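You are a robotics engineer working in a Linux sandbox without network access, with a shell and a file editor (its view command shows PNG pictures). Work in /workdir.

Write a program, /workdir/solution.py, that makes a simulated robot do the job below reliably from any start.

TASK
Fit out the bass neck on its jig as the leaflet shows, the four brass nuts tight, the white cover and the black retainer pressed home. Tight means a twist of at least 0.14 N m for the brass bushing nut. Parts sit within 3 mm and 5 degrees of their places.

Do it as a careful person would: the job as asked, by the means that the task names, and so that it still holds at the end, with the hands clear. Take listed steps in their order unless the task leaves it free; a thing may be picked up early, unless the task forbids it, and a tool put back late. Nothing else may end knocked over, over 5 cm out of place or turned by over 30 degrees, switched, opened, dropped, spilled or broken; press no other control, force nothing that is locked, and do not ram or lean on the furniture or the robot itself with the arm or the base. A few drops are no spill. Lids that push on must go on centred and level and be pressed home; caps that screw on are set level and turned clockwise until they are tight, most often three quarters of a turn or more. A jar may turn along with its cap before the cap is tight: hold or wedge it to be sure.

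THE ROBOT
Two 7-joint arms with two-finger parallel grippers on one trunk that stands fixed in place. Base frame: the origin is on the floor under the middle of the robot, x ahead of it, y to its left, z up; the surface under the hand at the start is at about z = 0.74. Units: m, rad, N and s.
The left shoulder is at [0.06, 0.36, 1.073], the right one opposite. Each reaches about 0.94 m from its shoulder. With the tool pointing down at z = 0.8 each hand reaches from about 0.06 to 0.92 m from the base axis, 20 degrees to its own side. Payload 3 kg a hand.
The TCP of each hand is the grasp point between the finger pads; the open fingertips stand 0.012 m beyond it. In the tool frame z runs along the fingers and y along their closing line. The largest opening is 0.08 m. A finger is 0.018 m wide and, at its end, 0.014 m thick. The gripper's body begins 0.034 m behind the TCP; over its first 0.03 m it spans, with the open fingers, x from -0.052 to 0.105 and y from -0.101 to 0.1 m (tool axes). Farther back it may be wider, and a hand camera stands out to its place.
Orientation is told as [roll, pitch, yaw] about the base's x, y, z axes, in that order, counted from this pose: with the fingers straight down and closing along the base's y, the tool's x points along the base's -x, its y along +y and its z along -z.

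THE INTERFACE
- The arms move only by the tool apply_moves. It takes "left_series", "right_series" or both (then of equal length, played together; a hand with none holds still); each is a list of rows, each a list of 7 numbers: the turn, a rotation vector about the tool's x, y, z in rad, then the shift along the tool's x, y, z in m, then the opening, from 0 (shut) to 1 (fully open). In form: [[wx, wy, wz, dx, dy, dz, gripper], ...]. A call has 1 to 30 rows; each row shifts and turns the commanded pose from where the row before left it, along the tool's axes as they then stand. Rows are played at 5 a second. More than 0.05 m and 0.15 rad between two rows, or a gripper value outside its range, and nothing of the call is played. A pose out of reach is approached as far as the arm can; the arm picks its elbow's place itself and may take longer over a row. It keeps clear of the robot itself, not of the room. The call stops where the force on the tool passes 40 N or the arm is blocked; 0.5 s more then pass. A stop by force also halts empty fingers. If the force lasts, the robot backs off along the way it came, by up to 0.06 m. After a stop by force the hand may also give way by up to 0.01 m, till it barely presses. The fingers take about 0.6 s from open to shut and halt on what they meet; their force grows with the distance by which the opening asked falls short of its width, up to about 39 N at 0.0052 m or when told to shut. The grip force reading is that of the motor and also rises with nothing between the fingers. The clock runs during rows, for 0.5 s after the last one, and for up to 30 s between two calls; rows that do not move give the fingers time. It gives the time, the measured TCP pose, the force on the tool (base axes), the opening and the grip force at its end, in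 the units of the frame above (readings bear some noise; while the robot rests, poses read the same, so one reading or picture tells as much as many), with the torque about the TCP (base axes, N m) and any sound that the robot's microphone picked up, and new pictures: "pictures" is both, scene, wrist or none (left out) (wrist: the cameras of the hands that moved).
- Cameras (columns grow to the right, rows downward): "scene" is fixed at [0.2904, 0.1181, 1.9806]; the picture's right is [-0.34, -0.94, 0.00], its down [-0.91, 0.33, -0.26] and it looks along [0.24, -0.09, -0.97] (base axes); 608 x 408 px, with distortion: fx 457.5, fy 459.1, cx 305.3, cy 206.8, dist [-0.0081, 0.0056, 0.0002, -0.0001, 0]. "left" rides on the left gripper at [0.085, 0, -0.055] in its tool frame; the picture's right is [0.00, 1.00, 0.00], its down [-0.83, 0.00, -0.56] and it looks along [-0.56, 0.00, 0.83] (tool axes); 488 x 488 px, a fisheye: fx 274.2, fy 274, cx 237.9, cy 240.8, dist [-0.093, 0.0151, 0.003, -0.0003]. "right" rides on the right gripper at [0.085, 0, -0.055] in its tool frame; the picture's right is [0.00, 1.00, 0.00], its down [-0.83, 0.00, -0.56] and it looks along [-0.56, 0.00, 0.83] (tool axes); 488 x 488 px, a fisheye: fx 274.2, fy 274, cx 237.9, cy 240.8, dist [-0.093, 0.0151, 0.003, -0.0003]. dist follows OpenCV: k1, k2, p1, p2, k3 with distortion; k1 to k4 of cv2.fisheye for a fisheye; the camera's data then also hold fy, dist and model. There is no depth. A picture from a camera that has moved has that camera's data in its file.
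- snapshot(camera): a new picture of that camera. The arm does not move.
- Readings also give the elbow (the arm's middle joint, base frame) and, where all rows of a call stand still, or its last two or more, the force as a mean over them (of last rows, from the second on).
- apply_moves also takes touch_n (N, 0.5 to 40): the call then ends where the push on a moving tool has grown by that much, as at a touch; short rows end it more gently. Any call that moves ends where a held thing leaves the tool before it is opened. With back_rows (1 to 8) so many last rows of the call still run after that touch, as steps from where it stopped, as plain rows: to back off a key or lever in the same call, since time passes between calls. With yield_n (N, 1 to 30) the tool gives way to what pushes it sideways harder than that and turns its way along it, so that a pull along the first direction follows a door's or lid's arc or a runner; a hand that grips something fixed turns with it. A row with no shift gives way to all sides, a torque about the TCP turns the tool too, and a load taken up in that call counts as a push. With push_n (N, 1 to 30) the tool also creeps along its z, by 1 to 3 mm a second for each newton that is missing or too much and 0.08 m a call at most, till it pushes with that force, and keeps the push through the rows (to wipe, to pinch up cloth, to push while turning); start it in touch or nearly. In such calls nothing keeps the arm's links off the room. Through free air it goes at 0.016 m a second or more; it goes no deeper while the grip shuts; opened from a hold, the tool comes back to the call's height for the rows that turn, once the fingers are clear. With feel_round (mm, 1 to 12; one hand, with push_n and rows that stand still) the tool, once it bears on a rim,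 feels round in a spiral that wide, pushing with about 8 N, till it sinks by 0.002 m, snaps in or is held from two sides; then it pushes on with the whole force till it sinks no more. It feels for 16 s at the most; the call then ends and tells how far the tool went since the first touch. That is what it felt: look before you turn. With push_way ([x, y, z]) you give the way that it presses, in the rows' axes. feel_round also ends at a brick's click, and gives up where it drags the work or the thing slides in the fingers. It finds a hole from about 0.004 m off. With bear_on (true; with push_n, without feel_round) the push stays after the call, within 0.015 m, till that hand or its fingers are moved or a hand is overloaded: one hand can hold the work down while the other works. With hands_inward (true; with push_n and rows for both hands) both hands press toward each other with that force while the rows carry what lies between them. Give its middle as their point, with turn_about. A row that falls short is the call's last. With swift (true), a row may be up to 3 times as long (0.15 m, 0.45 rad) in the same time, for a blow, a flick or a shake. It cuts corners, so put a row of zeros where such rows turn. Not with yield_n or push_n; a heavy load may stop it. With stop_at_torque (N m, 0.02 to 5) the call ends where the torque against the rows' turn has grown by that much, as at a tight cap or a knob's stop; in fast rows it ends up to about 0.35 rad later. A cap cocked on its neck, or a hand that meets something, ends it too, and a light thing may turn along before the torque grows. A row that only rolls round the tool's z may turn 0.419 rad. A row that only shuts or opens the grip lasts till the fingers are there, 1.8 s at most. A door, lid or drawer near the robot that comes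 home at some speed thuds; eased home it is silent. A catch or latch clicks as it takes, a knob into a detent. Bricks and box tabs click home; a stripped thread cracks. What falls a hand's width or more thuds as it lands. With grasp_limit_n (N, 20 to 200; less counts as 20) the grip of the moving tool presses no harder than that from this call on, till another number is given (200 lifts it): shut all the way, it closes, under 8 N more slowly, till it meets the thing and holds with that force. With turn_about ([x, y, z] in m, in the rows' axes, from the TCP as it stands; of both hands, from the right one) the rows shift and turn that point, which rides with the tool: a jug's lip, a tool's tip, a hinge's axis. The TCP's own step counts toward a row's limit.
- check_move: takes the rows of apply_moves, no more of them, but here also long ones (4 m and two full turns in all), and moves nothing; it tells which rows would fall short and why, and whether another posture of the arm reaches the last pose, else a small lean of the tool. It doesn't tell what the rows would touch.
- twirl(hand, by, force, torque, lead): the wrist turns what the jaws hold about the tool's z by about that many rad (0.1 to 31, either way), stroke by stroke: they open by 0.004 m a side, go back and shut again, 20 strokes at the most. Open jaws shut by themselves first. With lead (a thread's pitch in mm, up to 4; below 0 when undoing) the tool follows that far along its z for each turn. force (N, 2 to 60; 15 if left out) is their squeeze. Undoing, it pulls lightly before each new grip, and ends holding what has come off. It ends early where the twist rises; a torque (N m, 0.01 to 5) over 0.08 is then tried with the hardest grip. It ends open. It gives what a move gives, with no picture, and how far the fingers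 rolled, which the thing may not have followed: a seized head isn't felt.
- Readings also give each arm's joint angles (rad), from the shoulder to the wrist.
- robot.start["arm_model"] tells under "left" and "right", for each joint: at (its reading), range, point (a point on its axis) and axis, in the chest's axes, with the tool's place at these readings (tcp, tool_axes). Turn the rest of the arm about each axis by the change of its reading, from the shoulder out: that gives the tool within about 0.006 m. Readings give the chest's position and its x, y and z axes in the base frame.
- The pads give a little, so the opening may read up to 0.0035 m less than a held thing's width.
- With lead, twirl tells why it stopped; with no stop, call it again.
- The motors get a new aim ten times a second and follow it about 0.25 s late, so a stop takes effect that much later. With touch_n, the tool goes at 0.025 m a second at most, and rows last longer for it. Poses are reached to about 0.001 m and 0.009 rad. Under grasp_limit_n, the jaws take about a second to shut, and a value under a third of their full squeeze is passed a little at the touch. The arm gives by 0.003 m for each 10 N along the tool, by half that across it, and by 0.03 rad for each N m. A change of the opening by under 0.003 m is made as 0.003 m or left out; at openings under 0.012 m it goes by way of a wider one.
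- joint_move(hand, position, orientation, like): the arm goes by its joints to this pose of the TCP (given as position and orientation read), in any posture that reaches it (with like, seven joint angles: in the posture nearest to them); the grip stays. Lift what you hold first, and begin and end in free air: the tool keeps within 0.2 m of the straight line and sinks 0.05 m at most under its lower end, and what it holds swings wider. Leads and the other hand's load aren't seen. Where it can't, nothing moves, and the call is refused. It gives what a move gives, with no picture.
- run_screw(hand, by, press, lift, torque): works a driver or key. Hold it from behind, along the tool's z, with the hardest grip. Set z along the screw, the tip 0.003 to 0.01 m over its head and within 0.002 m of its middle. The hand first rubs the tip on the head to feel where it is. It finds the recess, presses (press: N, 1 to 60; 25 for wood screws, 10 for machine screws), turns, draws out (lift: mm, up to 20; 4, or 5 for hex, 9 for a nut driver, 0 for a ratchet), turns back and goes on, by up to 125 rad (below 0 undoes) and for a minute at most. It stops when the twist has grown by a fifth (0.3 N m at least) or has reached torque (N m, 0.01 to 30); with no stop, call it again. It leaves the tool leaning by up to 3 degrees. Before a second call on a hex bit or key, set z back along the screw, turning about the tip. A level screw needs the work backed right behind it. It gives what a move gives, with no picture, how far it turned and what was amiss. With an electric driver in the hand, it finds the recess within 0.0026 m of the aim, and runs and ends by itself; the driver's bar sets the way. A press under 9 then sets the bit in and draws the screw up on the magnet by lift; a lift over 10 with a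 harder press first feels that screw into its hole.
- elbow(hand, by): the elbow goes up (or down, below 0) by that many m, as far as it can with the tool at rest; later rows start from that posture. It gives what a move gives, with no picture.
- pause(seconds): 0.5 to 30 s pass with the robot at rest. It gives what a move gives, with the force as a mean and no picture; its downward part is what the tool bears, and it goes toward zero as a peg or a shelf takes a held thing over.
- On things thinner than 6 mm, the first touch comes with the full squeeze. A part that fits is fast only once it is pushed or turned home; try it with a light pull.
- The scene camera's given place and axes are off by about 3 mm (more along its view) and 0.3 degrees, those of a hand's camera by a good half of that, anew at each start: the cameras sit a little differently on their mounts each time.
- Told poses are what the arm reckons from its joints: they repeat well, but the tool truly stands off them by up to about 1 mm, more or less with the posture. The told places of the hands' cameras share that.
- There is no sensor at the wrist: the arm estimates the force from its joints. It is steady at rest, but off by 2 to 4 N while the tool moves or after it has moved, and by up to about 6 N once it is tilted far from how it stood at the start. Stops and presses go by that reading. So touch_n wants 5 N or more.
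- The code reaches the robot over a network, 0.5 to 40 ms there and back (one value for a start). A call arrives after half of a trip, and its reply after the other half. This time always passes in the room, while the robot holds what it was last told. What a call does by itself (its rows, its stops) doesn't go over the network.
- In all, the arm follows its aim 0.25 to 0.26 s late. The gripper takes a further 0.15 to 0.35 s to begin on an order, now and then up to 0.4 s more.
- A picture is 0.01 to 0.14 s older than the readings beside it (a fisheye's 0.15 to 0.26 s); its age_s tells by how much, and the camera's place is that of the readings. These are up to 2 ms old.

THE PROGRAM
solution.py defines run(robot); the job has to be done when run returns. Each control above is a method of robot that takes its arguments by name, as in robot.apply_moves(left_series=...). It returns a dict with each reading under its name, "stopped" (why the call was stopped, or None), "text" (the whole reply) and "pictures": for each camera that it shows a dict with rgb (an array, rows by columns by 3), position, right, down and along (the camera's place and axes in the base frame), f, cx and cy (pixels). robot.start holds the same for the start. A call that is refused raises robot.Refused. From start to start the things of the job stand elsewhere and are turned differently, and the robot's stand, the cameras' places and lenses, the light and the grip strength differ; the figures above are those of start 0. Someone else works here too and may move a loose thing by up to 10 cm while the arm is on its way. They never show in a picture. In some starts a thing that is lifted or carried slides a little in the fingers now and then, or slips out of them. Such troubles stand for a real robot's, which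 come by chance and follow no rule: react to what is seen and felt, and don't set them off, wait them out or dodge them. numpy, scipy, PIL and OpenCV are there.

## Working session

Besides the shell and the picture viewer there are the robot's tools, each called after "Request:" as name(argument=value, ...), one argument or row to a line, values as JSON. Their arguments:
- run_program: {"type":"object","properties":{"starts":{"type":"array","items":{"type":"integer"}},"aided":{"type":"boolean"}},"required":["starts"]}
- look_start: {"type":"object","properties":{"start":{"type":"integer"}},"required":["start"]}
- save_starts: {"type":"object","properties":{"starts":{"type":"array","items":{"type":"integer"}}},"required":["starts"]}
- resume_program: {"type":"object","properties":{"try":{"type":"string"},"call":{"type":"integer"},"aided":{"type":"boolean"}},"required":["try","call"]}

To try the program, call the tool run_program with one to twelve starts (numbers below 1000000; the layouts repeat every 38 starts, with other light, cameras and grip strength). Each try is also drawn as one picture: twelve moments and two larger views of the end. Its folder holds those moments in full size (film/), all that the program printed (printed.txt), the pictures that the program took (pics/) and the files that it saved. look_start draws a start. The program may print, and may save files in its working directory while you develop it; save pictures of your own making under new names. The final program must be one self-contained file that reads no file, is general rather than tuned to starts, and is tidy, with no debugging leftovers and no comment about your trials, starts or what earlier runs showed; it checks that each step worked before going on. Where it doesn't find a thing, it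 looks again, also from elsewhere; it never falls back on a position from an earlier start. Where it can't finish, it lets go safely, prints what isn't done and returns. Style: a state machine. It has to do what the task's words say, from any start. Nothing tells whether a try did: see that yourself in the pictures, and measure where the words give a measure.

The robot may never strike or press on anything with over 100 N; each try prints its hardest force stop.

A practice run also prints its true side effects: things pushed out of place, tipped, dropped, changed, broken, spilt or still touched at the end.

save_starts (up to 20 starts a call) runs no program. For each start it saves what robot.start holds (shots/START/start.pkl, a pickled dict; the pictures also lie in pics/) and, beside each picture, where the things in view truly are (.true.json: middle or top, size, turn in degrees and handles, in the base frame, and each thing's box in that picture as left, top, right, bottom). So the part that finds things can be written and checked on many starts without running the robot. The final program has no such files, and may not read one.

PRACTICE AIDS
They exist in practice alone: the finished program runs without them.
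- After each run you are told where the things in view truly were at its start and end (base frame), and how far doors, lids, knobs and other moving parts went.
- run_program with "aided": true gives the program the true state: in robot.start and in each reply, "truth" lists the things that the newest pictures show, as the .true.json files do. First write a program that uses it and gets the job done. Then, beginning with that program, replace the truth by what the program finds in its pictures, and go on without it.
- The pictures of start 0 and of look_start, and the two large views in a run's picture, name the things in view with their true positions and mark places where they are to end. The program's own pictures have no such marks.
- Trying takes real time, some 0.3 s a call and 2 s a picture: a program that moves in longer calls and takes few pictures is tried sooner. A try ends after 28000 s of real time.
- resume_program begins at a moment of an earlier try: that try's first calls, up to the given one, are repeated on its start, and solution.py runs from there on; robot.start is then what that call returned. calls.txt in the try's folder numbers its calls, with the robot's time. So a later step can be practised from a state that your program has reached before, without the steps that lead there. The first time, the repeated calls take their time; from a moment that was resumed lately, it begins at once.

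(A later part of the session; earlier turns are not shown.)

View /workdir/runs/019_start4/film.png

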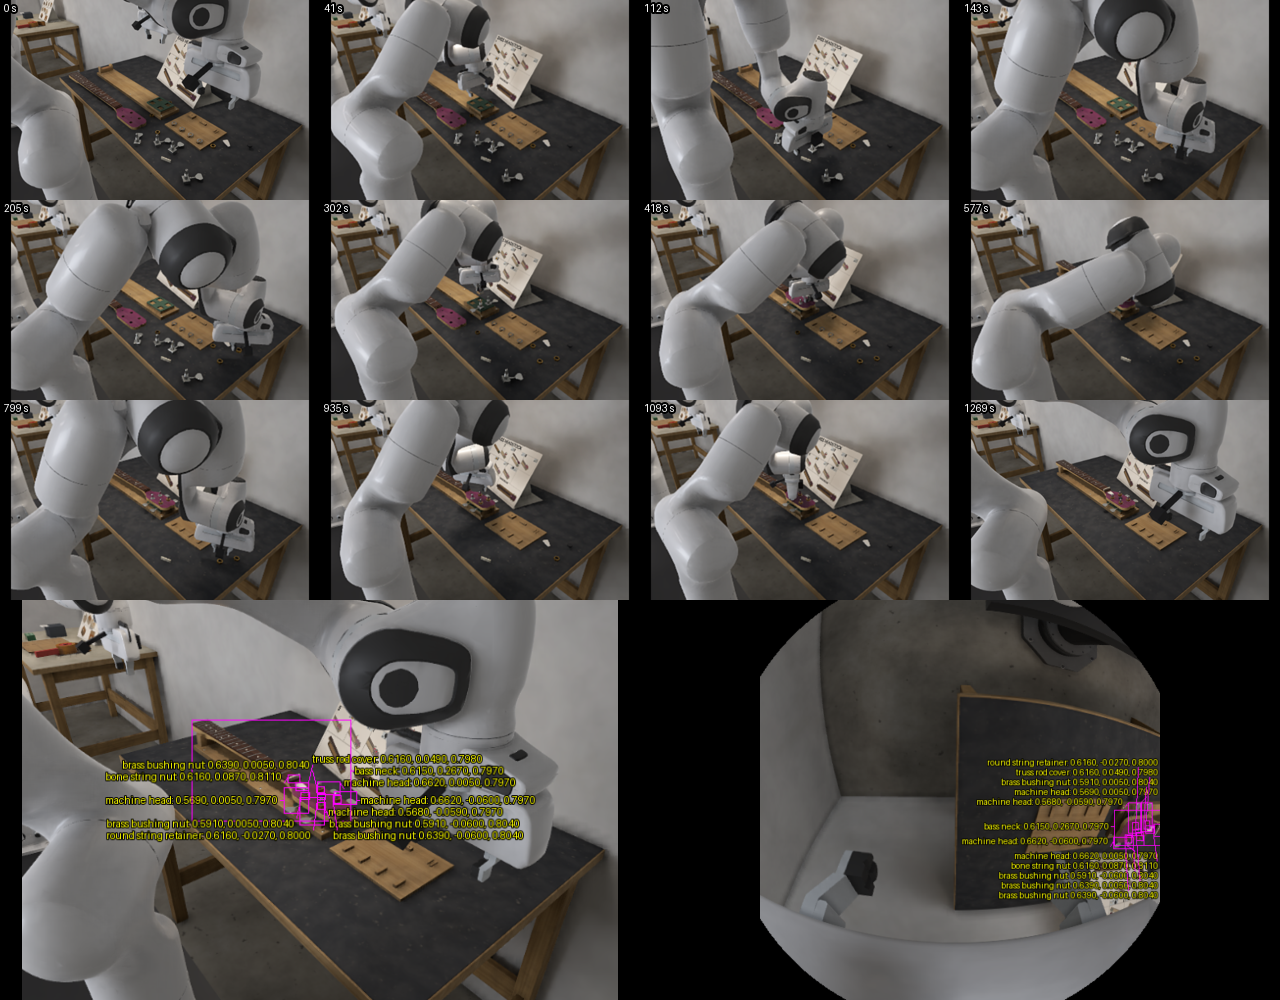

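```bash
cd /workdir && cut -c1-230 runs/019_start6/trace.txt | sed -n '1,200p' | grep -v "^\[.* sure\| grasp w"
```

```text
[37 t=70]  found in 27s [('mach', [407.0, -197.0, 767.0], np.float64(0.64), 0), ('mach', [473.0, -464.0, 767.0], np.float64(0.65), 0), ('mach', [396.0, -390.0, 767.0], np.float64(0.68), 0), ('mach', [362.0, -297.0, 767.0], np.floa
[43 t=112]  examine bone nut [585.83, -345.43, 748.04] [-0.0, -0.0, 77.2] -> ['[586.02, -345.33, 747.95] [-0.0, -0.0, 77.42]']
[47 t=121]  examine retainer [536.3, -184.21, 740.04] [-0.0, 0.0, -0.0] -> ['[536.07, -184.38, 740.0] [-0.0, 0.0, -0.0]']
[48 t=123] STATE CLEAR real 237
[49 t=128] STATE MACHINE_HEADS real 246
[49 t=128] MOVE machine head [407.0, -197.0, 767.0] seat right>right cost 0.1 lean 0,0 w14 p0.0
[57 t=141]  inhand [0.62, 0.22, 0.08] [-0.12, -1.09, 0.36] s=0.59 n=88 | best [0.67, 0.58, -0.09] [-0.42, -1.43, -13.77] s=0.62 n=87  0.0129
[57 t=141]  base [-0.28, -0.16, -0.21] [-0.02, -0.0, -0.1] s=0.79 n=243
[60 t=145]  insert True off [-0.32, -0.04, 0.99] [0.01, -0.15, -0.1]
[63 t=149]  seen_in machine head 1 True [0.36, 0.11, 0.1] [-0.05, -0.27, -1.55] s=0.54 n=175 off [0.2, -0.5, 0.2]  TRUE [0.612, -0.111, 0.797] -91.0 0
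[63 t=149] MOVE machine head [473.0, -464.0, 767.0] seat right>right cost 0.1 lean 0,0 w14 p0.0
[71 t=161]  inhand [0.03, -0.22, -0.23] [0.74, 0.65, 0.13] s=0.58 n=164 | best [0.17, -0.43, 2.67] [1.13, 0.84, 0.38] s=0.60 n=165  0.0134
[71 t=161]  base [0.37, -0.28, -0.15] [-0.01, -0.0, 0.13] s=0.67 n=173
[75 t=167]  insert True off [0.56, 0.21, 0.05] [-0.01, 0.05, -0.03]
[78 t=170]  seen_in machine head 1 True [-0.46, 0.36, -0.05] [0.21, -0.23, -0.16] s=0.53 n=216 off [0.6, -0.3, -0.1]  TRUE [0.518, -0.11, 0.797] 90.0 0
[78 t=170] MOVE machine head [396.0, -390.0, 767.0] seat right>right cost 0.1 lean 0,0 w14 p0.0
[86 t=183]  inhand [-0.57, 0.44, 0.19] [-0.35, -1.09, 1.1] s=0.36 n=158 | best [1.73, 0.06, -1.14] [0.58, 0.88, 3.31] s=0.50 n=175 WIDE 0.0129
[86 t=183]  base [0.08, 0.51, 0.23] [-0.0, 0.0, -0.03] s=0.74 n=174
[93 t=209]  push 8 {'feel_round': 3} went [0.2, -5.4, -3.6] z 801.5 F [-3.9, -3.2, 10.4] []
[93 t=209]  insert True off [1.36, -5.71, 0.66] [-0.03, -1.5, 4.24]
[96 t=212]  seen_in machine head 1 True [0.2, -0.84, -0.1] [-0.67, 0.48, 1.01] s=0.61 n=231 off [0.4, -0.1, -0.3]  TRUE [0.612, -0.045, 0.797] -90.0 0
[96 t=212] MOVE machine head [362.0, -297.0, 767.0] seat right>right cost 0.1 lean 0,0 w14 p0.0
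[104 t=230]  inhand [0.33, -0.02, -0.22] [-0.17, 1.02, 0.56] s=0.59 n=114 | best [0.72, -0.03, -0.47] [-0.16, 1.16, 0.79] s=0.59 n=114  0.0134
[104 t=230]  base [-0.01, 0.0, 0.15] [-0.0, 0.0, -0.03] s=0.72 n=161
[107 t=234]  insert True off [0.34, -0.38, 0.76] [-0.13, -0.16, -0.14]
[110 t=238]  seen_in machine head 1 True [-0.18, 0.2, -0.01] [0.25, 0.14, 0.25] s=0.64 n=209 off [-0.2, 0.3, 0.7]  TRUE [0.518, -0.045, 0.797] 90.0 0
[111 t=239] STATE NECK real 439
[111 t=239] MOVE neck [373.0, 226.0, 754.0] seat right>right cost 0.0 lean 0,0 w48 p0.0
[113 t=242]  neck end - to goal [-186.65, 10.07, -42.58] [-0.09, -0.16, 0.76]
NECK: the left hand did not get to where it should
[114 t=243] STATE RECOVER real 446
[125 t=261] STATE NECK real 474
[125 t=261] MOVE neck [373.0, 227.0, 753.0] seat right>right cost 0.0 lean 0,0 w48 p0.0
[126 t=263]  neck end - to goal [-186.72, 10.65, -43.09] [-0.22, 0.01, 0.76]
NECK: the right hand did not get to where it should
[127 t=264] STATE RECOVER real 479
[137 t=280] STATE NECK real 503
[137 t=280] MOVE neck [373.0, 227.0, 753.0] seat left>left cost 0.9 lean 0,0 w48 p0.0
[141 t=291]  neck [0.04, 0.01, 0.12] [-0.12, -0.03, -0.08] s=0.77 n=660 to goal [-186.59, 10.66, -42.89] [-0.33, -0.03, 0.68]
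[149 t=306]  neck [-5.56, -0.63, -1.78] [-1.34, 0.54, -0.77] s=0.72 n=580 to goal [-3.22, -0.36, 63.32] [-1.43, 0.41, -0.29]
[151 t=307]  neck [0.01, -0.14, 1.01] [-0.19, -0.03, -0.08] s=0.71 n=629 to goal [-1.43, -0.38, 47.21] [-0.31, -0.03, -0.37]
[153 t=309]  neck [0.08, -0.04, 0.46] [-0.13, 0.07, 0.04] s=0.71 n=668 to goal [0.06, -0.81, 28.77] [-0.1, 0.16, 0.07]
[155 t=311]  neck [-0.35, 0.01, 0.08] [-0.12, -0.04, -0.05] s=0.70 n=670 to goal [-0.1, 0.2, 27.14] [-0.22, 0.12, 0.02]
[158 t=314]  neck [0.0, -0.07, 3.45] [-0.59, -0.19, -0.06] s=0.66 n=701 to goal [0.51, -0.53, 15.3] [-0.52, 0.04, -0.04]
[167 t=328]  neck end [0.0, -0.07, 3.45] [-0.59, -0.19, -0.06] s=0.66 n=701 to goal [0.72, -0.44, 0.78] [-0.13, -0.04, 0.08]
[168 t=329] STATE WASHERS real 594
[168 t=329] MOVE washer [524.0, -227.0, 757.0] seat right>right cost 0.3 lean 0,0 w23 p0.3
[176 t=343]  inhand [-0.21, 0.17, -0.17] [0.27, 0.28, -0.01] s=0.82 n=68 | best [-0.54, 0.2, 0.06] [0.71, 0.13, -0.01] s=0.83 n=68  0.0202
[176 t=343]  base [0.02, -0.03, -0.06] [-0.01, -0.0, -0.2] s=0.73 n=228
[179 t=347]  insert True off [0.01, 0.22, 2.34] [-0.2, 0.03, -0.15]
[182 t=350]  seen_in washer 1 False [-0.42, -1.83, -0.32] [-1.03, 0.47, 0.0] s=0.67 n=67 off [1.6, -0.4, 2.0] 
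[186 t=356]  seen_in washer 2 True [-0.28, 0.11, -0.02] [0.34, -0.8, -0.0] s=0.66 n=116 off [-0.1, -0.3, -0.0]  TRUE [0.59, -0.11, 0.8] -35.0 0
[186 t=356] MOVE washer [524.0, -279.0, 757.0] seat right>right cost 0.0 lean 0,0 w23 p0.0
WASHERS: the right hand did not get to where it should
[194 t=366] STATE RECOVER real 661
[201 t=380]  found in 3s [('wash', [574.0, -296.0, 749.0], np.float64(0.57), 0)]
[205 t=389]  examine washer [573.67, -296.21, 747.97] [-0.0, -0.0, 0.0] -> ['[573.62, -296.26, 748.04] [-0.0, -0.0, 0.0]']
[205 t=389]  search_near [ 0.53  -0.225  0.848] missing {}
[206 t=390] STATE WASHERS real 701
[206 t=390] MOVE washer [524.0, -383.0, 757.0] seat right>right cost 0.0 lean 0,0 w23 p0.0
[214 t=401]  inhand [-0.03, 0.17, -0.32] [-0.05, -0.97, -0.0] s=0.72 n=67 | best [0.46, 0.2, -0.7] [-0.2, -0.89, -0.02] s=0.74 n=67  0.0204
[214 t=401]  base [-0.03, -0.15, 0.22] [0.03, 0.0, 0.44] s=0.76 n=410
[214 t=401]  insert the washer lies badly in the fingers off [-1.25, 0.34, 43.47] [1.17, -0.08, -0.5]
WASHERS: the washer lies badly in the fingers
[215 t=402] STATE RECOVER real 727
[228 t=427]  found in 0s []
[228 t=427]  search_near [ 0.372 -0.144  0.743] missing {}
[229 t=428] STATE WASHERS real 769
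[229 t=428] MOVE washer [524.0, -331.0, 757.0] seat right>right cost 0.0 lean 0,0 w23 p0.0
[237 t=441]  inhand [-0.5, -0.1, -0.28] [-0.02, 2.0, -0.0] s=0.36 n=67 | best [-0.72, 0.14, -1.09] [0.72, -1.15, 0.08] s=0.77 n=71 WIDE 0.0204
[237 t=441]  base [-0.23, 0.83, -0.25] [0.01, 0.01, 0.03] s=0.77 n=346
[242 t=448]  insert True off [0.15, 0.13, 2.95] [-0.04, -0.14, -0.24]
[245 t=451]  seen_in washer 1 False [-0.9, -1.99, -0.34] [-0.22, 0.46, 0.0] s=0.65 n=72 off [1.9, -0.8, 2.6] 
[249 t=458]  seen_in washer 2 True [-0.17, -0.37, -2.87] [0.29, -0.48, 0.0] s=0.59 n=134 off [0.4, -0.2, 0.1]  TRUE [0.542, -0.11, 0.8] -50.0 0
[249 t=458] MOVE washer [574.0, -296.0, 749.0] seat right>right cost 2.5 lean 0,0 w23 p2.5
[257 t=472]  inhand [0.1, 0.1, 0.06] [0.09, -0.57, 0.0] s=0.71 n=70 | best [-0.48, 0.01, 0.42] [-0.69, -0.37, -0.02] s=0.71 n=67  0.0202
[257 t=472]  base [0.18, -0.44, -0.15] [-0.02, -0.0, -0.44] s=0.71 n=268
[261 t=478]  insert True off [-0.07, 0.03, 2.7] [0.13, 0.24, -0.13]
[264 t=481]  seen_in washer 1 False [-0.36, -1.54, -0.13] [0.18, -0.19, -0.0] s=0.72 n=66 off [1.5, -0.4, 2.6] 
[268 t=486]  seen_in washer 2 True [-0.39, 0.2, -0.05] [0.56, -0.75, 0.0] s=0.69 n=115 off [-0.2, -0.4, -0.0]  TRUE [0.59, -0.045, 0.8] -127.0 180
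[268 t=486] MOVE washer [372.0, -144.0, 743.0] seat right>right cost 2.5 lean 0,0 w23 p2.5
WASHERS: the fingers did not shut on the washer as they should
[275 t=496] STATE RECOVER real 914
[282 t=510]  found in 0s []
[282 t=510]  search_near [ 0.372 -0.144  0.743] missing {}
[283 t=512] STATE WASHERS real 935
[283 t=512] MOVE washer [372.0, -147.0, 743.0] seat right>right cost 2.5 lean 0,0 w23 p2.5
WASHERS: the fingers did not shut on the washer as they should
[290 t=522] STATE RECOVER real 946
[297 t=537]  found in 0s []
[297 t=537]  search_near [ 0.372 -0.147  0.743] missing {}
[298 t=539] STATE WASHERS real 968
[298 t=539] MOVE washer [373.0, -147.0, 743.0] seat right>right cost 2.5 lean 0,0 w23 p2.5
WASHERS: the fingers did not shut on the washer as they should
[305 t=550] STATE RECOVER real 982
[312 t=565]  found in 0s []
[312 t=565]  search_near [ 0.373 -0.147  0.743] missing {}
[313 t=566] STATE WASHERS real 1004
[313 t=566] MOVE washer [371.0, -146.0, 743.0] seat right>right cost 2.6 lean 0,0 w23 p2.5
WASHERS: the fingers did not shut on the washer as they should
[320 t=578] STATE RECOVER real 1019
[327 t=592]  found in 0s []
[327 t=592]  search_near [ 0.371 -0.146  0.743] missing {}
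[328 t=593] STATE WASHERS real 1041
[328 t=593] MOVE washer [373.0, -146.0, 743.0] seat right>right cost 2.6 lean 0,0 w23 p2.5
WASHERS: the fingers did not shut on the washer as they should
[335 t=606] STATE RECOVER real 1056
[342 t=620]  found in 0s []
[342 t=620]  search_near [ 0.373 -0.146  0.743] missing {}
[343 t=622] STATE WASHERS real 1079
[343 t=622] MOVE washer [371.0, -145.0, 743.0] seat right>right cost 2.6 lean 0,0 w23 p2.5
WASHERS: the fingers did not shut on the washer as they should
[350 t=634] STATE RECOVER real 1097
[357 t=646]  found in 0s []
[357 t=646]  search_near [ 0.371 -0.145  0.743] missing {}
[358 t=647] STATE WASHERS real 1119
[358 t=647] MOVE washer [374.0, -145.0, 743.0] seat right>right cost 2.6 lean 0,0 w23 p2.5
WASHERS: the fingers did not shut on the washer as they should
[365 t=656] STATE STUCK real 1135
Not done: washers, nuts, bone nut, retainer, cover
```

```bash
cd /workdir && cut -c1-230 runs/019_start5/trace.txt | grep -v "^\[.* sure\| grasp w\| stroke.*False\| base \| inhand" | awk 'NR<150'
```

```text
[37 t=70]  found in 28s [('mach', [419.0, -264.0, 767.0], np.float64(0.69), 0), ('mach', [323.0, -202.0, 767.0], np.float64(0.67), 0), ('mach', [377.0, -170.0, 767.0], np.float64(0.68), 0), ('mach', [341.0, -314.0, 767.0], np.floa
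[43 t=113]  examine bone nut [617.25, -46.98, 748.0] [-0.0, -0.0, 19.67] -> ['[617.2, -46.96, 747.99] [-0.0, -0.0, 19.26]']
[47 t=126]  examine retainer [447.27, -197.02, 740.0] [-0.0, 0.0, -0.0] -> []
[47 t=126]  found in 17s [('reta', [447.0, -196.0, 750.0], np.float64(0.45), 0)]
[51 t=154]  examine retainer [447.34, -195.96, 739.99] [-0.0, -0.0, -0.0] -> ['[447.32, -196.2, 740.0] [-0.0, 0.0, 0.0]']
[52 t=156] STATE CLEAR real 282
[52 t=156] DRAG cover left 0.7 lean 0 by [-77. -21.   0.]
[58 t=172]  push 5 {} went [-77.3, -19.1, -1.6] z 759.9 F [0.1, -0.3, -0.4] []
[64 t=180]  examine cover [460.93, -38.62, 739.91] [-0.0, -0.0, 25.75] -> []
[70 t=193]  found in 2s [('cove', [490.0, -32.0, 743.0], np.float64(0.75), 31), ('wash', [524.0, -78.0, 757.0], np.float64(0.74), 0)]
[74 t=205]  examine cover [490.8, -34.67, 739.13] [-29.95, -7.75, 27.61] -> ['[490.82, -35.07, 740.24] [-31.23, -8.17, 27.54]']
[74 t=205]  search_near [ 0.436 -0.077  0.776] missing {}
[74 t=205] MOVE cover [490.0, -33.0, 744.0] spot right>right cost 1.9 lean 7,25 w40 p1.0
[92 t=242]  examine cover [461.9, -325.01, 754.0] [-0.5, 0.18, -30.19] -> ['[464.72, -329.7, 740.01] [-0.0, 0.0, -23.87]']
[93 t=246] STATE MACHINE_HEADS real 426
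[93 t=246] MOVE machine head [419.0, -264.0, 767.0] seat right>right cost 0.1 lean 0,0 w14 p0.0
MACHINE_HEADS: the machine head is not where it was
[96 t=252] STATE RECOVER real 432
[103 t=265]  found in 11s [('mach', [450.0, -333.0, 766.0], np.float64(0.57), 0)]
[107 t=283]  examine machine head [436.76, -352.1, 739.79] [-0.0, -0.0, 54.58] -> ['[435.97, -352.03, 739.68] [-0.0, -0.0, 53.81]']
[107 t=283]  search_near [ 0.419 -0.264  0.767] missing {'cover': 1}
[108 t=285] STATE MACHINE_HEADS real 487
[108 t=285] MOVE machine head [323.0, -202.0, 767.0] seat right>right cost 0.1 lean 0,0 w14 p0.0
[119 t=302]  insert True off [0.26, 0.18, -0.61] [0.05, -0.2, 0.11]
[122 t=306]  seen_in machine head 1 True [-0.11, 0.03, 0.01] [-0.3, 0.44, -0.36] s=0.61 n=214 off [0.3, 0.2, -0.7]  TRUE [0.612, 0.04, 0.797] -90.0 0
[122 t=306] MOVE machine head [377.0, -170.0, 767.0] seat right>right cost 0.1 lean 0,0 w14 p0.0
[135 t=325]  insert True off [-0.13, 0.08, -0.15] [-0.32, 0.13, -0.1]
[138 t=328]  seen_in machine head 1 True [-0.52, 0.34, -0.21] [0.09, -0.39, -0.45] s=0.57 n=216 off [0.7, -0.5, -0.4]  TRUE [0.518, 0.04, 0.797] 90.0 0
[138 t=328] MOVE machine head [341.0, -314.0, 767.0] seat right>right cost 0.0 lean 0,0 w14 p0.0
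[153 t=354]  insert True off [-0.13, -0.3, 0.05] [0.06, -0.06, -0.23]
[156 t=358]  seen_in machine head 1 True [0.12, -0.31, -0.17] [-0.64, 0.13, 0.34] s=0.61 n=215 off [0.0, -0.3, -0.1]  TRUE [0.612, 0.105, 0.797] -90.0 0
[156 t=358] MOVE machine head [450.0, -333.0, 766.0] seat right>right cost 0.1 lean 0,0 w14 p0.0
[168 t=382]  push 8 {'feel_round': 3} went [0.5, -1.6, -5.1] z 799.3 F [-1.1, 0.0, 2.5] ['stopped in row 3 (right hand): it sank and bears again, or is held from two sides; the com']
[168 t=382]  insert True off [0.8, -1.16, 0.84] [0.05, 0.04, -0.06]
[171 t=385]  seen_in machine head 1 True [0.09, -0.2, 0.05] [-0.15, -0.0, 0.63] s=0.66 n=208 off [-0.1, 0.4, 0.1]  TRUE [0.518, 0.104, 0.797] 91.0 0
[172 t=386] STATE NECK real 677
[172 t=386] MOVE neck [386.0, 313.0, 754.0] seat left>left cost 0.9 lean 0,0 w48 p0.0
[176 t=400]  neck [-0.25, 0.5, 0.13] [-0.28, -0.02, -0.08] s=0.79 n=679 to goal [-194.25, -52.2, -42.56] [-0.19, -0.2, -2.95]
[184 t=418]  neck [1.51, 0.74, 0.55] [-1.89, 0.56, 0.07] s=0.74 n=661 to goal [0.09, 0.21, 64.74] [-1.69, 0.62, -0.23]
[186 t=421]  neck [-0.2, -0.58, 0.4] [-0.19, 0.15, -0.03] s=0.75 n=689 to goal [1.96, -1.13, 46.85] [-0.34, 0.09, 0.25]
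[188 t=422]  neck [0.17, 0.24, -0.59] [0.06, -0.19, -0.04] s=0.74 n=697 to goal [2.03, -0.18, 28.06] [-0.1, -0.05, 0.22]
[190 t=424]  neck [-0.34, -0.02, -0.05] [-0.11, 0.29, -0.02] s=0.73 n=699 to goal [-1.7, -0.18, 25.11] [0.07, 0.3, -0.26]
[193 t=427]  neck [0.38, -0.44, 0.18] [0.33, -0.23, 0.1] s=0.71 n=696 to goal [-0.25, -0.33, 12.1] [0.4, -0.34, -0.12]
[202 t=441]  neck end [0.38, -0.44, 0.18] [0.33, -0.23, 0.1] s=0.71 n=696 to goal [-0.22, -0.26, 1.15] [-0.19, 0.09, 0.12]
[203 t=443] STATE WASHERS real 778
[203 t=443] MOVE washer [526.0, -129.0, 757.0] seat right>right cost 0.1 lean 0,0 w23 p0.0
[217 t=463]  insert True off [0.24, -0.11, 2.44] [-0.29, -0.04, 0.03]
[220 t=466]  seen_in washer 1 False [-0.66, -1.31, -0.12] [-0.06, 0.01, -0.0] s=0.69 n=67 off [1.4, -0.4, 2.3] 
[224 t=472]  seen_in washer 2 True [-0.05, 0.4, -0.31] [0.24, -0.49, 0.0] s=0.65 n=127 off [-0.4, -0.1, -0.3]  TRUE [0.588, 0.04, 0.8] -30.0 0
[224 t=472] MOVE washer [526.0, -233.0, 757.0] seat right>right cost 0.1 lean 0,0 w23 p0.0
[236 t=489]  insert True off [-0.38, 0.6, 2.64] [0.03, -0.28, 0.03]
[239 t=492]  seen_in washer 1 False [0.71, -2.15, -0.35] [-0.88, -0.07, -0.0] s=0.62 n=65 off [1.5, 0.3, 2.3] 
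[243 t=498]  seen_in washer 2 True [0.31, -0.15, -0.38] [0.85, -0.45, 0.0] s=0.67 n=126 off [0.2, 0.3, -0.4]  TRUE [0.541, 0.04, 0.8] -14.0 0
[243 t=498] MOVE washer [526.0, -181.0, 757.0] seat right>right cost 0.1 lean 0,0 w23 p0.0
[253 t=513]  insert True off [-0.03, -0.15, 2.88] [0.19, 0.0, -0.1]
[256 t=517]  seen_in washer 1 True [0.66, -0.21, -0.03] [-0.19, 0.26, -0.0] s=0.70 n=64 off [0.2, 0.7, -0.0]  TRUE [0.589, 0.105, 0.8] -14.0 0
[256 t=517] MOVE washer [524.0, -78.0, 757.0] seat right>right cost 0.4 lean 0,0 w23 p0.3
[271 t=539]  insert True off [-0.18, 0.2, 2.01] [-0.0, -0.34, 0.14]
[274 t=542]  seen_in washer 1 False [0.69, -2.25, -0.34] [-0.39, 0.34, 0.0] s=0.68 n=67 off [2.1, 0.5, 1.7] 
[278 t=548]  seen_in washer 2 True [0.49, -0.98, -0.58] [0.31, 0.86, -0.0] s=0.65 n=130 off [1.0, 0.5, -0.6]  TRUE [0.541, 0.104, 0.8] -32.0 0
[279 t=549] STATE NUTS real 991
[279 t=549] MOVE brass nut [460.0, -127.0, 744.0] seat right>right cost 0.0 lean 0,0 w19 p0.0
[291 t=566]  insert True off [-0.18, 0.36, 6.55] [0.14, 0.17, 0.06]
[294 t=570]  seen_in brass nut 1 True [-0.01, -0.5, -0.06] [0.7, -0.22, -0.8] s=0.83 n=101 off [0.2, -0.2, 6.5]  TRUE [0.589, 0.04, 0.81] 165.0 0
[295 t=571] STATE NUTS real 1030
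[343 t=660]   stroke h=0.3 w 0.0182->0.0192 j -3.187->-1.571 calls 6 T=0.35 F=[0.6, -1.4, 0.1] True
NUTS: row 1 steps farther than a row can; nothing moved
[345 t=662] STATE RECOVER real 1313
[352 t=678]  found in 18s []
[352 t=678]  search_near [0.59  0.04  0.811] missing {'cover': 1}
[353 t=698] STATE NUTS real 1396
[353 t=698] MOVE brass nut [658.0, -302.0, 744.0] seat right>right cost 0.0 lean 0,0 w19 p0.0
[367 t=717]  insert True off [-0.44, 0.61, 5.95] [0.14, 0.16, 0.2]
[370 t=721]  seen_in brass nut 1 True [0.27, -0.21, 0.06] [0.13, 0.15, 0.97] s=0.80 n=101 off [-0.4, -0.2, 6.0]  TRUE [0.541, 0.04, 0.81] 60.0 0
[371 t=722] STATE NUTS real 1444
[435 t=826]   stroke h=1.2 w 0.0182->0.0194 j -3.271->0.223 calls 4 T=0.25 F=[-2.5, -0.4, -0.3] True
NUTS: row 1 steps farther than a row can; nothing moved
[437 t=828] STATE RECOVER real 1792
[444 t=841]  found in 16s [('cove', [634.0, 137.0, 754.0], np.float64(0.44), 36)]
[448 t=870]  examine cover [632.7, 134.4, 749.84] [-10.79, 38.23, 88.78] -> []
[448 t=870]  found in 18s []
[448 t=870]  search_near [0.542 0.039 0.811] missing {'cover': 1}
[449 t=890] STATE NUTS real 1897
[449 t=890] MOVE brass nut [507.0, -383.0, 744.0] seat right>right cost 0.0 lean 0,0 w19 p0.0
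[460 t=910]  insert True off [-0.08, -0.24, 6.21] [0.22, 0.02, -0.08]
[463 t=913]  seen_in brass nut 1 True [0.41, -0.12, 0.01] [0.68, -0.05, -0.2] s=0.85 n=103 off [0.4, 0.3, 6.2]  TRUE [0.589, 0.105, 0.81] 60.0 0
[464 t=914] STATE NUTS real 1944
[521 t=1022]   stroke h=-0.2 w 0.0182->0.0194 j -2.337->-1.637 calls 8 T=0.28 F=[-0.5, -3.0, 0.9] True
NUTS: row 1 steps farther than a row can; nothing moved
[523 t=1024] STATE RECOVER real 2306
[530 t=1040]  found in 13s []
[530 t=1040]  search_near [0.59  0.104 0.81 ] missing {'cover': 1}
[531 t=1054] STATE NUTS real 2354
[531 t=1054] MOVE brass nut [481.0, 152.0, 744.0] seat right>right cost 0.8 lean 5,5 w19 p0.3
[546 t=1075]  insert True off [-0.51, -0.34, 5.78] [0.01, 0.2, 0.19]
[549 t=1078]  seen_in brass nut 1 True [-0.31, 0.25, 0.13] [0.64, 0.32, 0.58] s=0.85 n=99 off [0.1, -0.8, 5.9]  TRUE [0.541, 0.105, 0.81] 0.0 0
[550 t=1079] STATE NUTS real 2409
[623 t=1196]   stroke h=0.5 w 0.0182->0.0192 j -2.313->0.298 calls 11 T=0.21 F=[-0.7, -2.2, 0.1] True
NUTS: row 1 steps farther than a row can; nothing moved
[625 t=1199] STATE RECOVER real 2738
[632 t=1212]  found in 15s []
[632 t=1212]  search_near [0.542 0.104 0.81 ] missing {'cover': 1}
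[633 t=1228] STATE NUTS real 2775
[634 t=1229] STATE BONE_NUT real 2775
[634 t=1229] MOVE bone nut [617.0, -47.0, 754.0] spot right>right cost 0.5 lean 0,0 w40 p0.5
[653 t=1260]  examine bone nut [402.29, -53.72, 740.0] [0.02, -0.03, -0.06] -> ['[402.1, -53.62, 739.9] [-0.0, -0.0, 0.31]']
[653 t=1260] MOVE bone nut [402.0, -54.0, 745.0] seat right>right cost 0.2 lean 0,0 w5 p0.0
[666 t=1285]  insert True off [0.41, -0.01, 1.61] [-0.04, -0.37, -0.15]
[669 t=1289]  seen_in bone nut 1 True [0.02, 0.15, 0.08] [0.05, -0.46, 0.04] s=0.85 n=96 off [0.3, 0.1, 1.7]  TRUE [0.565, 0.187, 0.811] 91.0 0
[670 t=1290] STATE RETAINER real 2875
[670 t=1290] MOVE retainer [447.0, -196.0, 750.0] seat right>right cost 0.0 lean 0,0 w19 p0.0
[683 t=1312]  push 15 {'feel_round': 2} went [-0.4, 0.1, -7.1] z 815.3 F [-0.9, -2.1, 4.6] ['stopped in row 3 (right hand): it sank and bears again, or is held from two sides; the com']
[683 t=1312]  insert True off [-0.29, 0.71, 0.44] [0.33, 0.05, -0.02]
[686 t=1315]  seen_in retainer 1 True [0.21, 0.27, 0.01] [-0.41, -0.48, 0.0] s=0.57 n=55 off [-0.3, 0.1, 0.0]  TRUE [0.566, 0.072, 0.802] -60.0 0
[689 t=1322]  push 22 {} went [-0.2, 0.1, -1.4] z 821.8 F [-8.1, -6.7, 23.3] ['heard: snap']
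[690 t=1324]  push 30 {} went [0.1, 0.2, 0.0] z 821.8 F [-7.6, -7.5, 30.9] []
[692 t=1326]  seen_in retainer 1 True [-0.61, 0.55, -0.09] [-0.25, -0.94, -0.0] s=0.57 n=51 off [-0.6, -0.8, -0.1]  TRUE [0.565, 0.072, 0.8] -60.0 0
[693 t=1328] STATE COVER real 2965
[699 t=1339]  found in 7s [('cove', [576.0, 99.0, 824.0], np.float64(0.48), 27)]
[703 t=1355]  examine cover [574.31, 97.37, 820.14] [-2.39, 29.43, 79.56] -> []
[703 t=1355]  found in 8s [('cove', [611.0, 2.0, 813.0], np.float64(0.45), 151)]
[707 t=1373]  examine cover [613.4, 1.95, 816.98] [38.1, -147.93, -15.29] -> []
[707 t=1373]  found in 9s []
[707 t=1373]  search_near [ 0.436 -0.078  0.775] missing {'cover': 1}
[713 t=1395]  found in 17s [('cove', [510.0, 68.0, 808.0], np.float64(0.49), 42)]
[717 t=1421]  examine cover [508.84, 65.37, 804.68] [-14.99, 44.24, 84.78] -> []
[717 t=1421]  found in 17s []
[717 t=1421]  search_near [ 0.666 -0.078  0.775] missing {'cover': 1}
[723 t=1450]  found in 1s [('cove', [433.0, -335.0, 744.0], np.float64(0.75), 31)]
[727 t=1461]  examine cover [434.91, -336.14, 739.48] [-28.37, -14.26, 51.89] -> ['[434.76, -336.13, 739.67] [-27.59, -13.3, 52.12]']
[727 t=1461]  search_near [ 0.436 -0.308  0.775] missing {}
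[727 t=1461] MOVE cover [433.0, -335.0, 744.0] spot right>right cost 1.2 lean 15,15 w40 p0.3
[744 t=1487]  examine cover [371.2, 66.0, 738.85] [0.24, -0.08, -149.89] -> ['[371.47, 65.6, 739.93] [-0.0, 0.0, -150.33]']
[744 t=1487] MOVE cover [371.0, 66.0, 745.0] seat right>right cost 0.1 lean 0,0 w22 p0.0
[761 t=1525]  push 12 {'feel_round': 2} went [2.4, -4.3, -3.9] z 810.3 F [3.6, -4.7, 7.2] []
[761 t=1525]  insert True off [2.33, -3.89, 0.49] [0.02, -0.54, -0.45]
[764 t=1529]  seen_in cover 1 False [-0.24, -2.01, 0.89] [3.79, -0.16, -0.81] s=0.54 n=126 off [6.2, 2.0, 1.4] 
[768 t=1535]  seen_in cover 2 False [0.76, -2.91, 0.51] [0.4, -0.41, -2.78] s=0.30 n=280 off [2.9, 0.7, 0.5] 
COVER: the cover does not lie in its seat as it should
[769 t=1536] STATE RECOVER real 3405
[776 t=1548]  found in 2s [('cove', [568.0, 139.0, 804.0], np.float64(0.69), 0)]
[776 t=1548]  search_near [0.569 0.144 0.798] missing {}
[777 t=1550] STATE COVER real 3426
[777 t=1550] MOVE cover [568.0, 139.0, 804.0] seat right>right cost 0.0 lean 0,0 w22 p0.0
[794 t=1579]  push 12 {'feel_round': 2} went [-1.8, 2.7, -4.3] z 810.4 F [-1.2, -3.3, 3.1] ['stopped in row 3 (right hand): it sank and bears again, or is held from two sides; the com']
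[794 t=1579]  insert True off [-1.59, 3.54, 0.5] [0.28, -0.38, 0.17]
[797 t=1582]  seen_in cover 1 True [-0.4, 1.9, 0.5] [0.29, -0.17, 1.0] s=0.83 n=126 off [-1.9, -0.4, 0.5]  TRUE [0.565, 0.149, 0.799] -89.0 0
[800 t=1590]  push 22 {} went [-0.3, 0.2, -1.3] z 814.0 F [-6.7, -7.0, 22.8] ['heard: snap']
[801 t=1592]  push 30 {} went [0.2, 0.2, -0.1] z 813.9 F [-5.9, -7.7, 29.7] []
```

```bash
cd /workdir && cut -c1-200 runs/019_start5/trace.txt | grep -v "^\[.* sure\| grasp w\| stroke.*False\| base \| inhand\|found in" | awk '/t=1592/{f=1} f' | head -40; echo ======; cut -c1-220 runs/019_start7/trace.txt | grep -v "^\[.* sure\| grasp w\| stroke.*False\|found in" | grep -A60 "STATE BONE"; grep -B6 "^MACHINE_HEADS" runs/019_start7/trace.txt | cut -c1-220; grep -h "base " runs/019_start5/trace.txt | tail -8
```

```text
[801 t=1592]  push 30 {} went [0.2, 0.2, -0.1] z 813.9 F [-5.9, -7.7, 29.7] []
[803 t=1594]  seen_in cover 1 False [-0.09, 2.15, -0.16] [-0.16, -0.74, 0.83] s=0.88 n=126 off [-2.2, -0.1, -0.2] 
[807 t=1601]  seen_in cover 2 False [-0.53, 2.15, -0.05] [-0.96, -0.14, 0.49] s=0.74 n=252 off [-2.2, -0.5, -0.0] 
COVER: the cover is not home
[808 t=1602] STATE RECOVER real 3536
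[819 t=1636]  examine cover [566.11, 149.06, 809.18] [128.56, -125.98, -0.0] -> ['[566.09, 149.08, 809.19] [128.55, -126.0, -0.0]']
[819 t=1636]  search_near [0.566 0.149 0.798] missing {}
[820 t=1638] STATE COVER real 3594
[820 t=1638] DRAG cover right 0.6 lean 0 by [-77. -21.   0.]
[825 t=1650]  push 5 {} went [-77.2, -20.6, -13.2] z 806.4 F [0.0, -2.9, 1.8] []
[831 t=1658]  examine cover [488.76, 128.1, 809.18] [128.26, -126.3, -0.0] -> []
[841 t=1683]  examine cover [593.24, 81.7, 819.38] [-168.19, -29.31, 45.93] -> []
[841 t=1683]  search_near [ 0.436 -0.078  0.775] missing {'cover': 1}
[851 t=1723]  examine cover [501.72, 70.23, 806.14] [-38.11, 2.65, -102.8] -> []
[851 t=1723]  search_near [ 0.666 -0.078  0.775] missing {'cover': 1}
[857 t=1746]  search_near [ 0.436 -0.308  0.775] missing {'cover': 1}
[863 t=1759]  search_near [ 0.666 -0.308  0.775] missing {'cover': 1}
[873 t=1786]  examine cover [566.2, 149.1, 809.42] [128.74, -125.8, -0.0] -> ['[566.13, 148.9, 809.49] [128.78, -125.76, -0.0]']
[873 t=1786]  search_near [0.436 0.152 0.775] missing {}
[873 t=1786] MOVE cover [566.0, 149.0, 805.0] spot right>right cost 0.3 lean 0,0 w22 p0.2
[891 t=1811]  examine cover [401.71, -53.23, 754.6] [-127.12, 127.26, 0.07] -> ['[401.48, -55.25, 739.95] [-0.0, 0.0, -90.16]']
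[891 t=1811] MOVE cover [401.0, -55.0, 745.0] seat right>right cost 0.0 lean 0,0 w22 p0.0
[905 t=1849]  push 12 {'feel_round': 2} went [-4.6, 2.3, -3.7] z 811.3 F [-4.2, -10.6, 9.5] []
[905 t=1849]  insert True off [-5.23, 2.27, 0.96] [-0.44, -0.41, -4.79]
[908 t=1853]  seen_in cover 1 False [-0.36, -2.03, 0.86] [3.77, -0.36, 0.45] s=0.62 n=142 off [0.0, -5.7, 1.8] 
[912 t=1860]  seen_in cover 2 False [-0.58, -0.68, -0.01] [0.8, 0.3, -0.41] s=0.19 n=280 off [0.7, -0.6, 3.0] 
COVER: the cover does not lie in its seat as it should
[913 t=1861] STATE RECOVER real 4050
[924 t=1882]  examine cover [561.05, 144.84, 798.65] [1.04, -0.59, -93.19] -> ['[560.67, 144.52, 799.81] [-0.0, 0.0, -93.48]']
[924 t=1882]  search_near [0.561 0.149 0.799] missing {}
[925 t=1884] STATE COVER real 4083
[925 t=1884] MOVE cover [561.0, 144.0, 805.0] seat right>right cost 0.0 lean 0,0 w22 p0.0
[938 t=1916]  push 12 {'feel_round': 2} went [-1.9, 6.6, -4.3] z 810.9 F [-4.6, -2.9, 8.3] []
[938 t=1916]  insert True off [-1.71, 7.2, 0.15] [0.42, -0.62, -0.74]
[941 t=1919]  seen_in cover 1 False [-0.37, 2.45, 0.51] [0.02, -0.21, -0.22] s=0.86 n=126 off [-2.4, -0.4, 0.5] 
[945 t=1926]  seen_in cover 2 False [-0.14, 2.34, -2.73] [-0.11, -0.64, 0.08] s=0.85 n=264 off [-2.4, -0.2, 0.3] 
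COVER: the cover does not lie in its seat as it should
[946 t=1927] STATE RECOVER real 4226
[957 t=1959]  examine cover [566.28, 149.14, 810.37] [127.78, -126.77, -0.0] -> ['[566.14, 149.24, 810.47] [127.77, -126.79, -0.0]']
[957 t=1959]  search_near [0.565 0.154 0.799] missing {}
======
[638 t=1043] STATE BONE_NUT real 2557
[638 t=1043] MOVE bone nut [818.0, -229.0, 746.0] seat right>right cost 0.1 lean 0,0 w5 p0.0
[646 t=1058]  inhand [0.43, 0.11, 0.2] [0.11, -0.56, 0.36] s=0.81 n=44 | best [0.33, 0.1, -1.54] [0.15, 1.67, 0.36] s=0.87 n=42  0.0038
[646 t=1058]  base [-0.49, -0.17, -0.14] [0.01, 0.02, 0.38] s=0.57 n=565
[651 t=1068]  push 8 {'feel_round': 2} went [0.1, -0.9, -0.2] z 825.0 F [0.3, 3.0, -0.2] ['stopped in row 3 (right hand): it sank and bears again, or is held from two sides; the com']
[651 t=1068]  insert False off [0.5, -0.8, 2.8] [0.72, -0.37, -0.03]
[654 t=1071]  inhand [0.15, -0.04, 0.06] [-0.43, 0.27, 0.6] s=0.84 n=43 | best [-0.26, -0.05, -1.76] [-1.21, 1.86, 1.0] s=0.90 n=41  0.0038
[654 t=1071]  base [-0.05, -0.06, 0.11] [0.02, 0.02, 0.09] s=0.56 n=558
[658 t=1092]  push 8 {'feel_round': 2} went [-1.3, 0.3, -0.3] z 824.9 F [-3.7, -1.8, 8.2] []
[658 t=1092]  insert False off [-0.75, 0.07, 2.56] [-0.03, -0.19, -0.95]
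[661 t=1094]  inhand [-0.01, 0.01, -0.15] [0.13, 0.03, -0.31] s=0.84 n=43 | best [0.39, 0.02, -0.78] [0.41, -0.44, -0.45] s=0.87 n=44  0.0038
[661 t=1094]  base [-0.07, 0.3, -0.21] [0.01, 0.02, -0.0] s=0.57 n=524
[670 t=1114]  push 8 {'feel_round': 3} went [-0.6, 0.1, -4.3] z 824.9 F [-0.2, 0.7, 1.5] ['stopped in row 3 (right hand): it sank and bears again, or is held from two sides; the com']
[670 t=1114]  insert False off [0.2, 0.19, 2.81] [-0.47, 0.34, -0.89]
[673 t=1116]  inhand [0.01, 0.01, 0.14] [0.17, 0.56, -0.23] s=0.82 n=44 | best [-0.07, -0.01, 0.41] [0.5, 1.03, -0.32] s=0.83 n=44  0.0038
[673 t=1116]  base [0.13, -0.46, 0.07] [0.01, 0.01, -0.03] s=0.56 n=528
[677 t=1128]  push 8 {'feel_round': 3} went [-1.8, 0.0, -0.2] z 824.5 F [1.1, -0.3, 1.4] ['stopped in row 3 (right hand): it sank and bears again, or is held from two sides; the com']
[677 t=1128]  insert True off [-1.21, -0.17, 2.24] [0.01, -0.25, -1.47]
[680 t=1131]  seen_in bone nut 1 False [0.24, 0.18, 0.08] [0.03, 1.21, 0.73] s=0.81 n=96 off [-0.9, 0.0, 2.3] 
[684 t=1137]  seen_in bone nut 2 True [-0.31, 0.01, -1.04] [0.54, 0.15, -1.0] s=0.80 n=194 off [-0.3, -0.0, 2.0]  TRUE [0.615, 0.087, 0.811] 89.0 0
[685 t=1138] STATE RETAINER real 2765
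[685 t=1138] MOVE retainer [525.0, -445.0, 750.0] seat right>right cost 0.0 lean 0,0 w19 p0.0
[693 t=1152]  inhand [-0.27, 0.12, -0.28] [0.14, -0.42, 0.01] s=0.64 n=58 | best [-1.05, 0.2, 0.09] [0.21, -1.4, -0.32] s=0.69 n=58  0.0178
[693 t=1152]  base [0.24, 0.4, -0.23] [0.0, -0.0, 0.18] s=0.66 n=252
[695 t=1154]  insert True off [0.52, 0.09, 0.59] [-0.15, -0.02, 0.1]
[698 t=1158]  seen_in retainer 1 True [-0.2, -0.39, -0.0] [0.42, -0.58, -0.0] s=0.66 n=55 off [0.3, 0.2, 0.6]  TRUE [0.615, -0.027, 0.802] -18.0 0
[701 t=1165]  push 22 {} went [0.0, 0.0, -1.4] z 822.0 F [-6.3, -1.3, 21.4] ['heard: snap']
[702 t=1167]  push 30 {} went [0.2, 0.1, -0.1] z 821.9 F [-9.2, -2.2, 28.8] []
[704 t=1169]  seen_in retainer 1 True [-0.4, -0.07, -0.09] [-0.4, -0.31, -0.0] s=0.47 n=53 off [0.0, -0.5, -0.1]  TRUE [0.615, -0.027, 0.8] -18.0 0
[705 t=1170] STATE COVER real 2818
[705 t=1170] MOVE cover [390.0, -453.0, 745.0] seat right>right cost 0.1 lean 0,0 w22 p0.0
COVER: the fingers were stopped short of the cover
[710 t=1178] STATE RECOVER real 2831
[717 t=1189]  search_near [ 0.39  -0.453  0.745] missing {}
[718 t=1190] STATE COVER real 2849
[718 t=1190] MOVE cover [390.0, -454.0, 745.0] seat right>right cost 1.6 lean 0,0 w22 p0.0
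[726 t=1208]  inhand [0.25, 0.05, 0.54] [0.19, -0.23, -0.82] s=0.48 n=95 | best [1.87, 0.09, -0.44] [2.06, -0.18, 0.71] s=0.72 n=97 WIDE 0.0203
[726 t=1208]  base [-0.31, -0.67, 0.6] [0.01, -0.0, -0.0] s=0.66 n=199
[731 t=1214]  insert True off [-0.05, 0.3, 3.11] [-0.32, 0.35, 0.08]
[734 t=1217]  seen_in cover 1 True [0.22, -0.93, -0.06] [-0.54, -0.15, 0.02] s=0.86 n=142 off [0.6, 0.2, 3.0]  TRUE [0.615, 0.049, 0.799] -89.0 0
[738 t=1225]  push 22 {} went [-0.6, 0.2, -1.1] z 814.6 F [-6.6, -1.2, 21.5] ['heard: snap']
[739 t=1227]  push 30 {} went [-0.3, 0.5, 0.0] z 814.6 F [-11.1, -0.6, 29.7] []
[741 t=1229]  seen_in cover 1 True [0.77, 0.83, 0.17] [-0.24, -1.03, -0.22] s=0.88 n=126 off [-0.8, 0.7, 0.2]  TRUE [0.615, 0.05, 0.798] -90.0 0
[742 t=1230] STATE INSPECT real 2939
[746 t=1237]  seen_in brass nut 2 True [0.32, 0.58, -3.33] [0.29, -0.25, -2.45] s=0.70 n=231 off [-0.6, 0.3, -0.3]  TRUE [0.639, -0.06, 0.804] 74.0 0
[746 t=1237]  seen_in brass nut 2 True [0.22, 0.65, -0.66] [0.33, 0.14, -1.37] s=0.64 n=233 off [-0.6, 0.2, -0.7]  TRUE [0.591, -0.06, 0.804] -166.0 0
[746 t=1237]  seen_in brass nut 2 True [0.22, 0.58, -0.56] [0.72, 0.24, -0.75] s=0.71 n=225 off [-0.5, 0.2, -0.6]  TRUE [0.639, 0.005, 0.804] -46.0 0
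[746 t=1237]  seen_in brass nut 2 True [0.24, 0.4, -0.6] [0.52, 1.29, -1.16] s=0.66 n=223 off [-0.4, 0.3, -0.6]  TRUE [0.591, 0.005, 0.804] -166.0 0
[746 t=1237]  seen_in retainer 2 True [0.11, 0.32, -0.67] [-0.24, 0.61, -0.0] s=0.44 n=109 off [-0.4, 0.2, -0.7]  TRUE [0.615, -0.027, 0.8] -18.0 0
[750 t=1243]  seen_in bone nut 2 True [0.13, 0.81, 0.81] [0.49, -0.27, -1.23] s=0.90 n=185 off [0.1, 0.8, 0.8]  TRUE [0.615, 0.087, 0.811] 89.0 0
[750 t=1243]  seen_in cover 2 True [0.22, 0.99, -0.1] [0.38, -0.57, -0.31] s=0.73 n=264 off [-1.0, 0.2, -0.1]  TRUE [0.615, 0.05, 0.798] -90.0 0
[751 t=1244] STATE DONE real 2963
The neck is fitted out.
[94 t=211]  inhand [0.49, 0.48, -0.25] [-0.17, 1.6, 0.45] s=0.56 n=94 | best [0.66, 0.6, -0.26] [-0.35, 2.0, 0.75] s=0.59 n=94  0.0131
[94 t=211]  base [0.08, 0.01, -0.45] [-0.01, -0.0, 0.52] s=0.74 n=233
[100 t=220]  insert True off [0.39, 0.0, 0.66] [-0.04, -0.09, 0.06]
[103 t=223]  seen_in machine head 1 True [-0.11, 0.25, -0.12] [0.65, 0.52, 0.75] s=0.61 n=190 off [-0.1, 0.4, 0.1]  TRUE [0.568, -0.06, 0.797] 91.0 0
[103 t=223] MOVE machine head [390.0, -359.0, 767.0] seat right>right cost 0.1 lean 0,0 w14 p0.0
[105 t=227]  sure machine head [0.82, -0.04, -0.0] [-0.0, 0.0, 0.32] s=0.14 n=225
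MACHINE_HEADS: the machine head is not where it was
[752 t=1498]  base [0.13, -0.51, 0.7] [0.02, -0.0, -0.19] s=0.62 n=206
[785 t=1561]  base [-0.02, -1.01, 0.24] [0.01, 0.0, 0.13] s=0.59 n=211
[899 t=1825]  base [-0.01, 0.42, 0.54] [0.03, 0.0, -0.1] s=0.64 n=206
[933 t=1894]  base [0.27, -0.6, 0.35] [0.03, -0.0, 0.19] s=0.58 n=216
[983 t=1998]  base [0.03, -0.8, 0.27] [0.03, -0.0, 0.11] s=0.59 n=208
[1012 t=2049]  base [-0.36, 0.13, -0.01] [0.03, -0.0, 0.01] s=0.58 n=210
[1062 t=2144]  base [-0.19, -0.88, 0.77] [-0.02, 0.0, -0.58] s=0.62 n=221
[1098 t=2200]  base [-0.02, -0.45, -0.0] [-0.02, 0.0, -0.09] s=0.65 n=200
```

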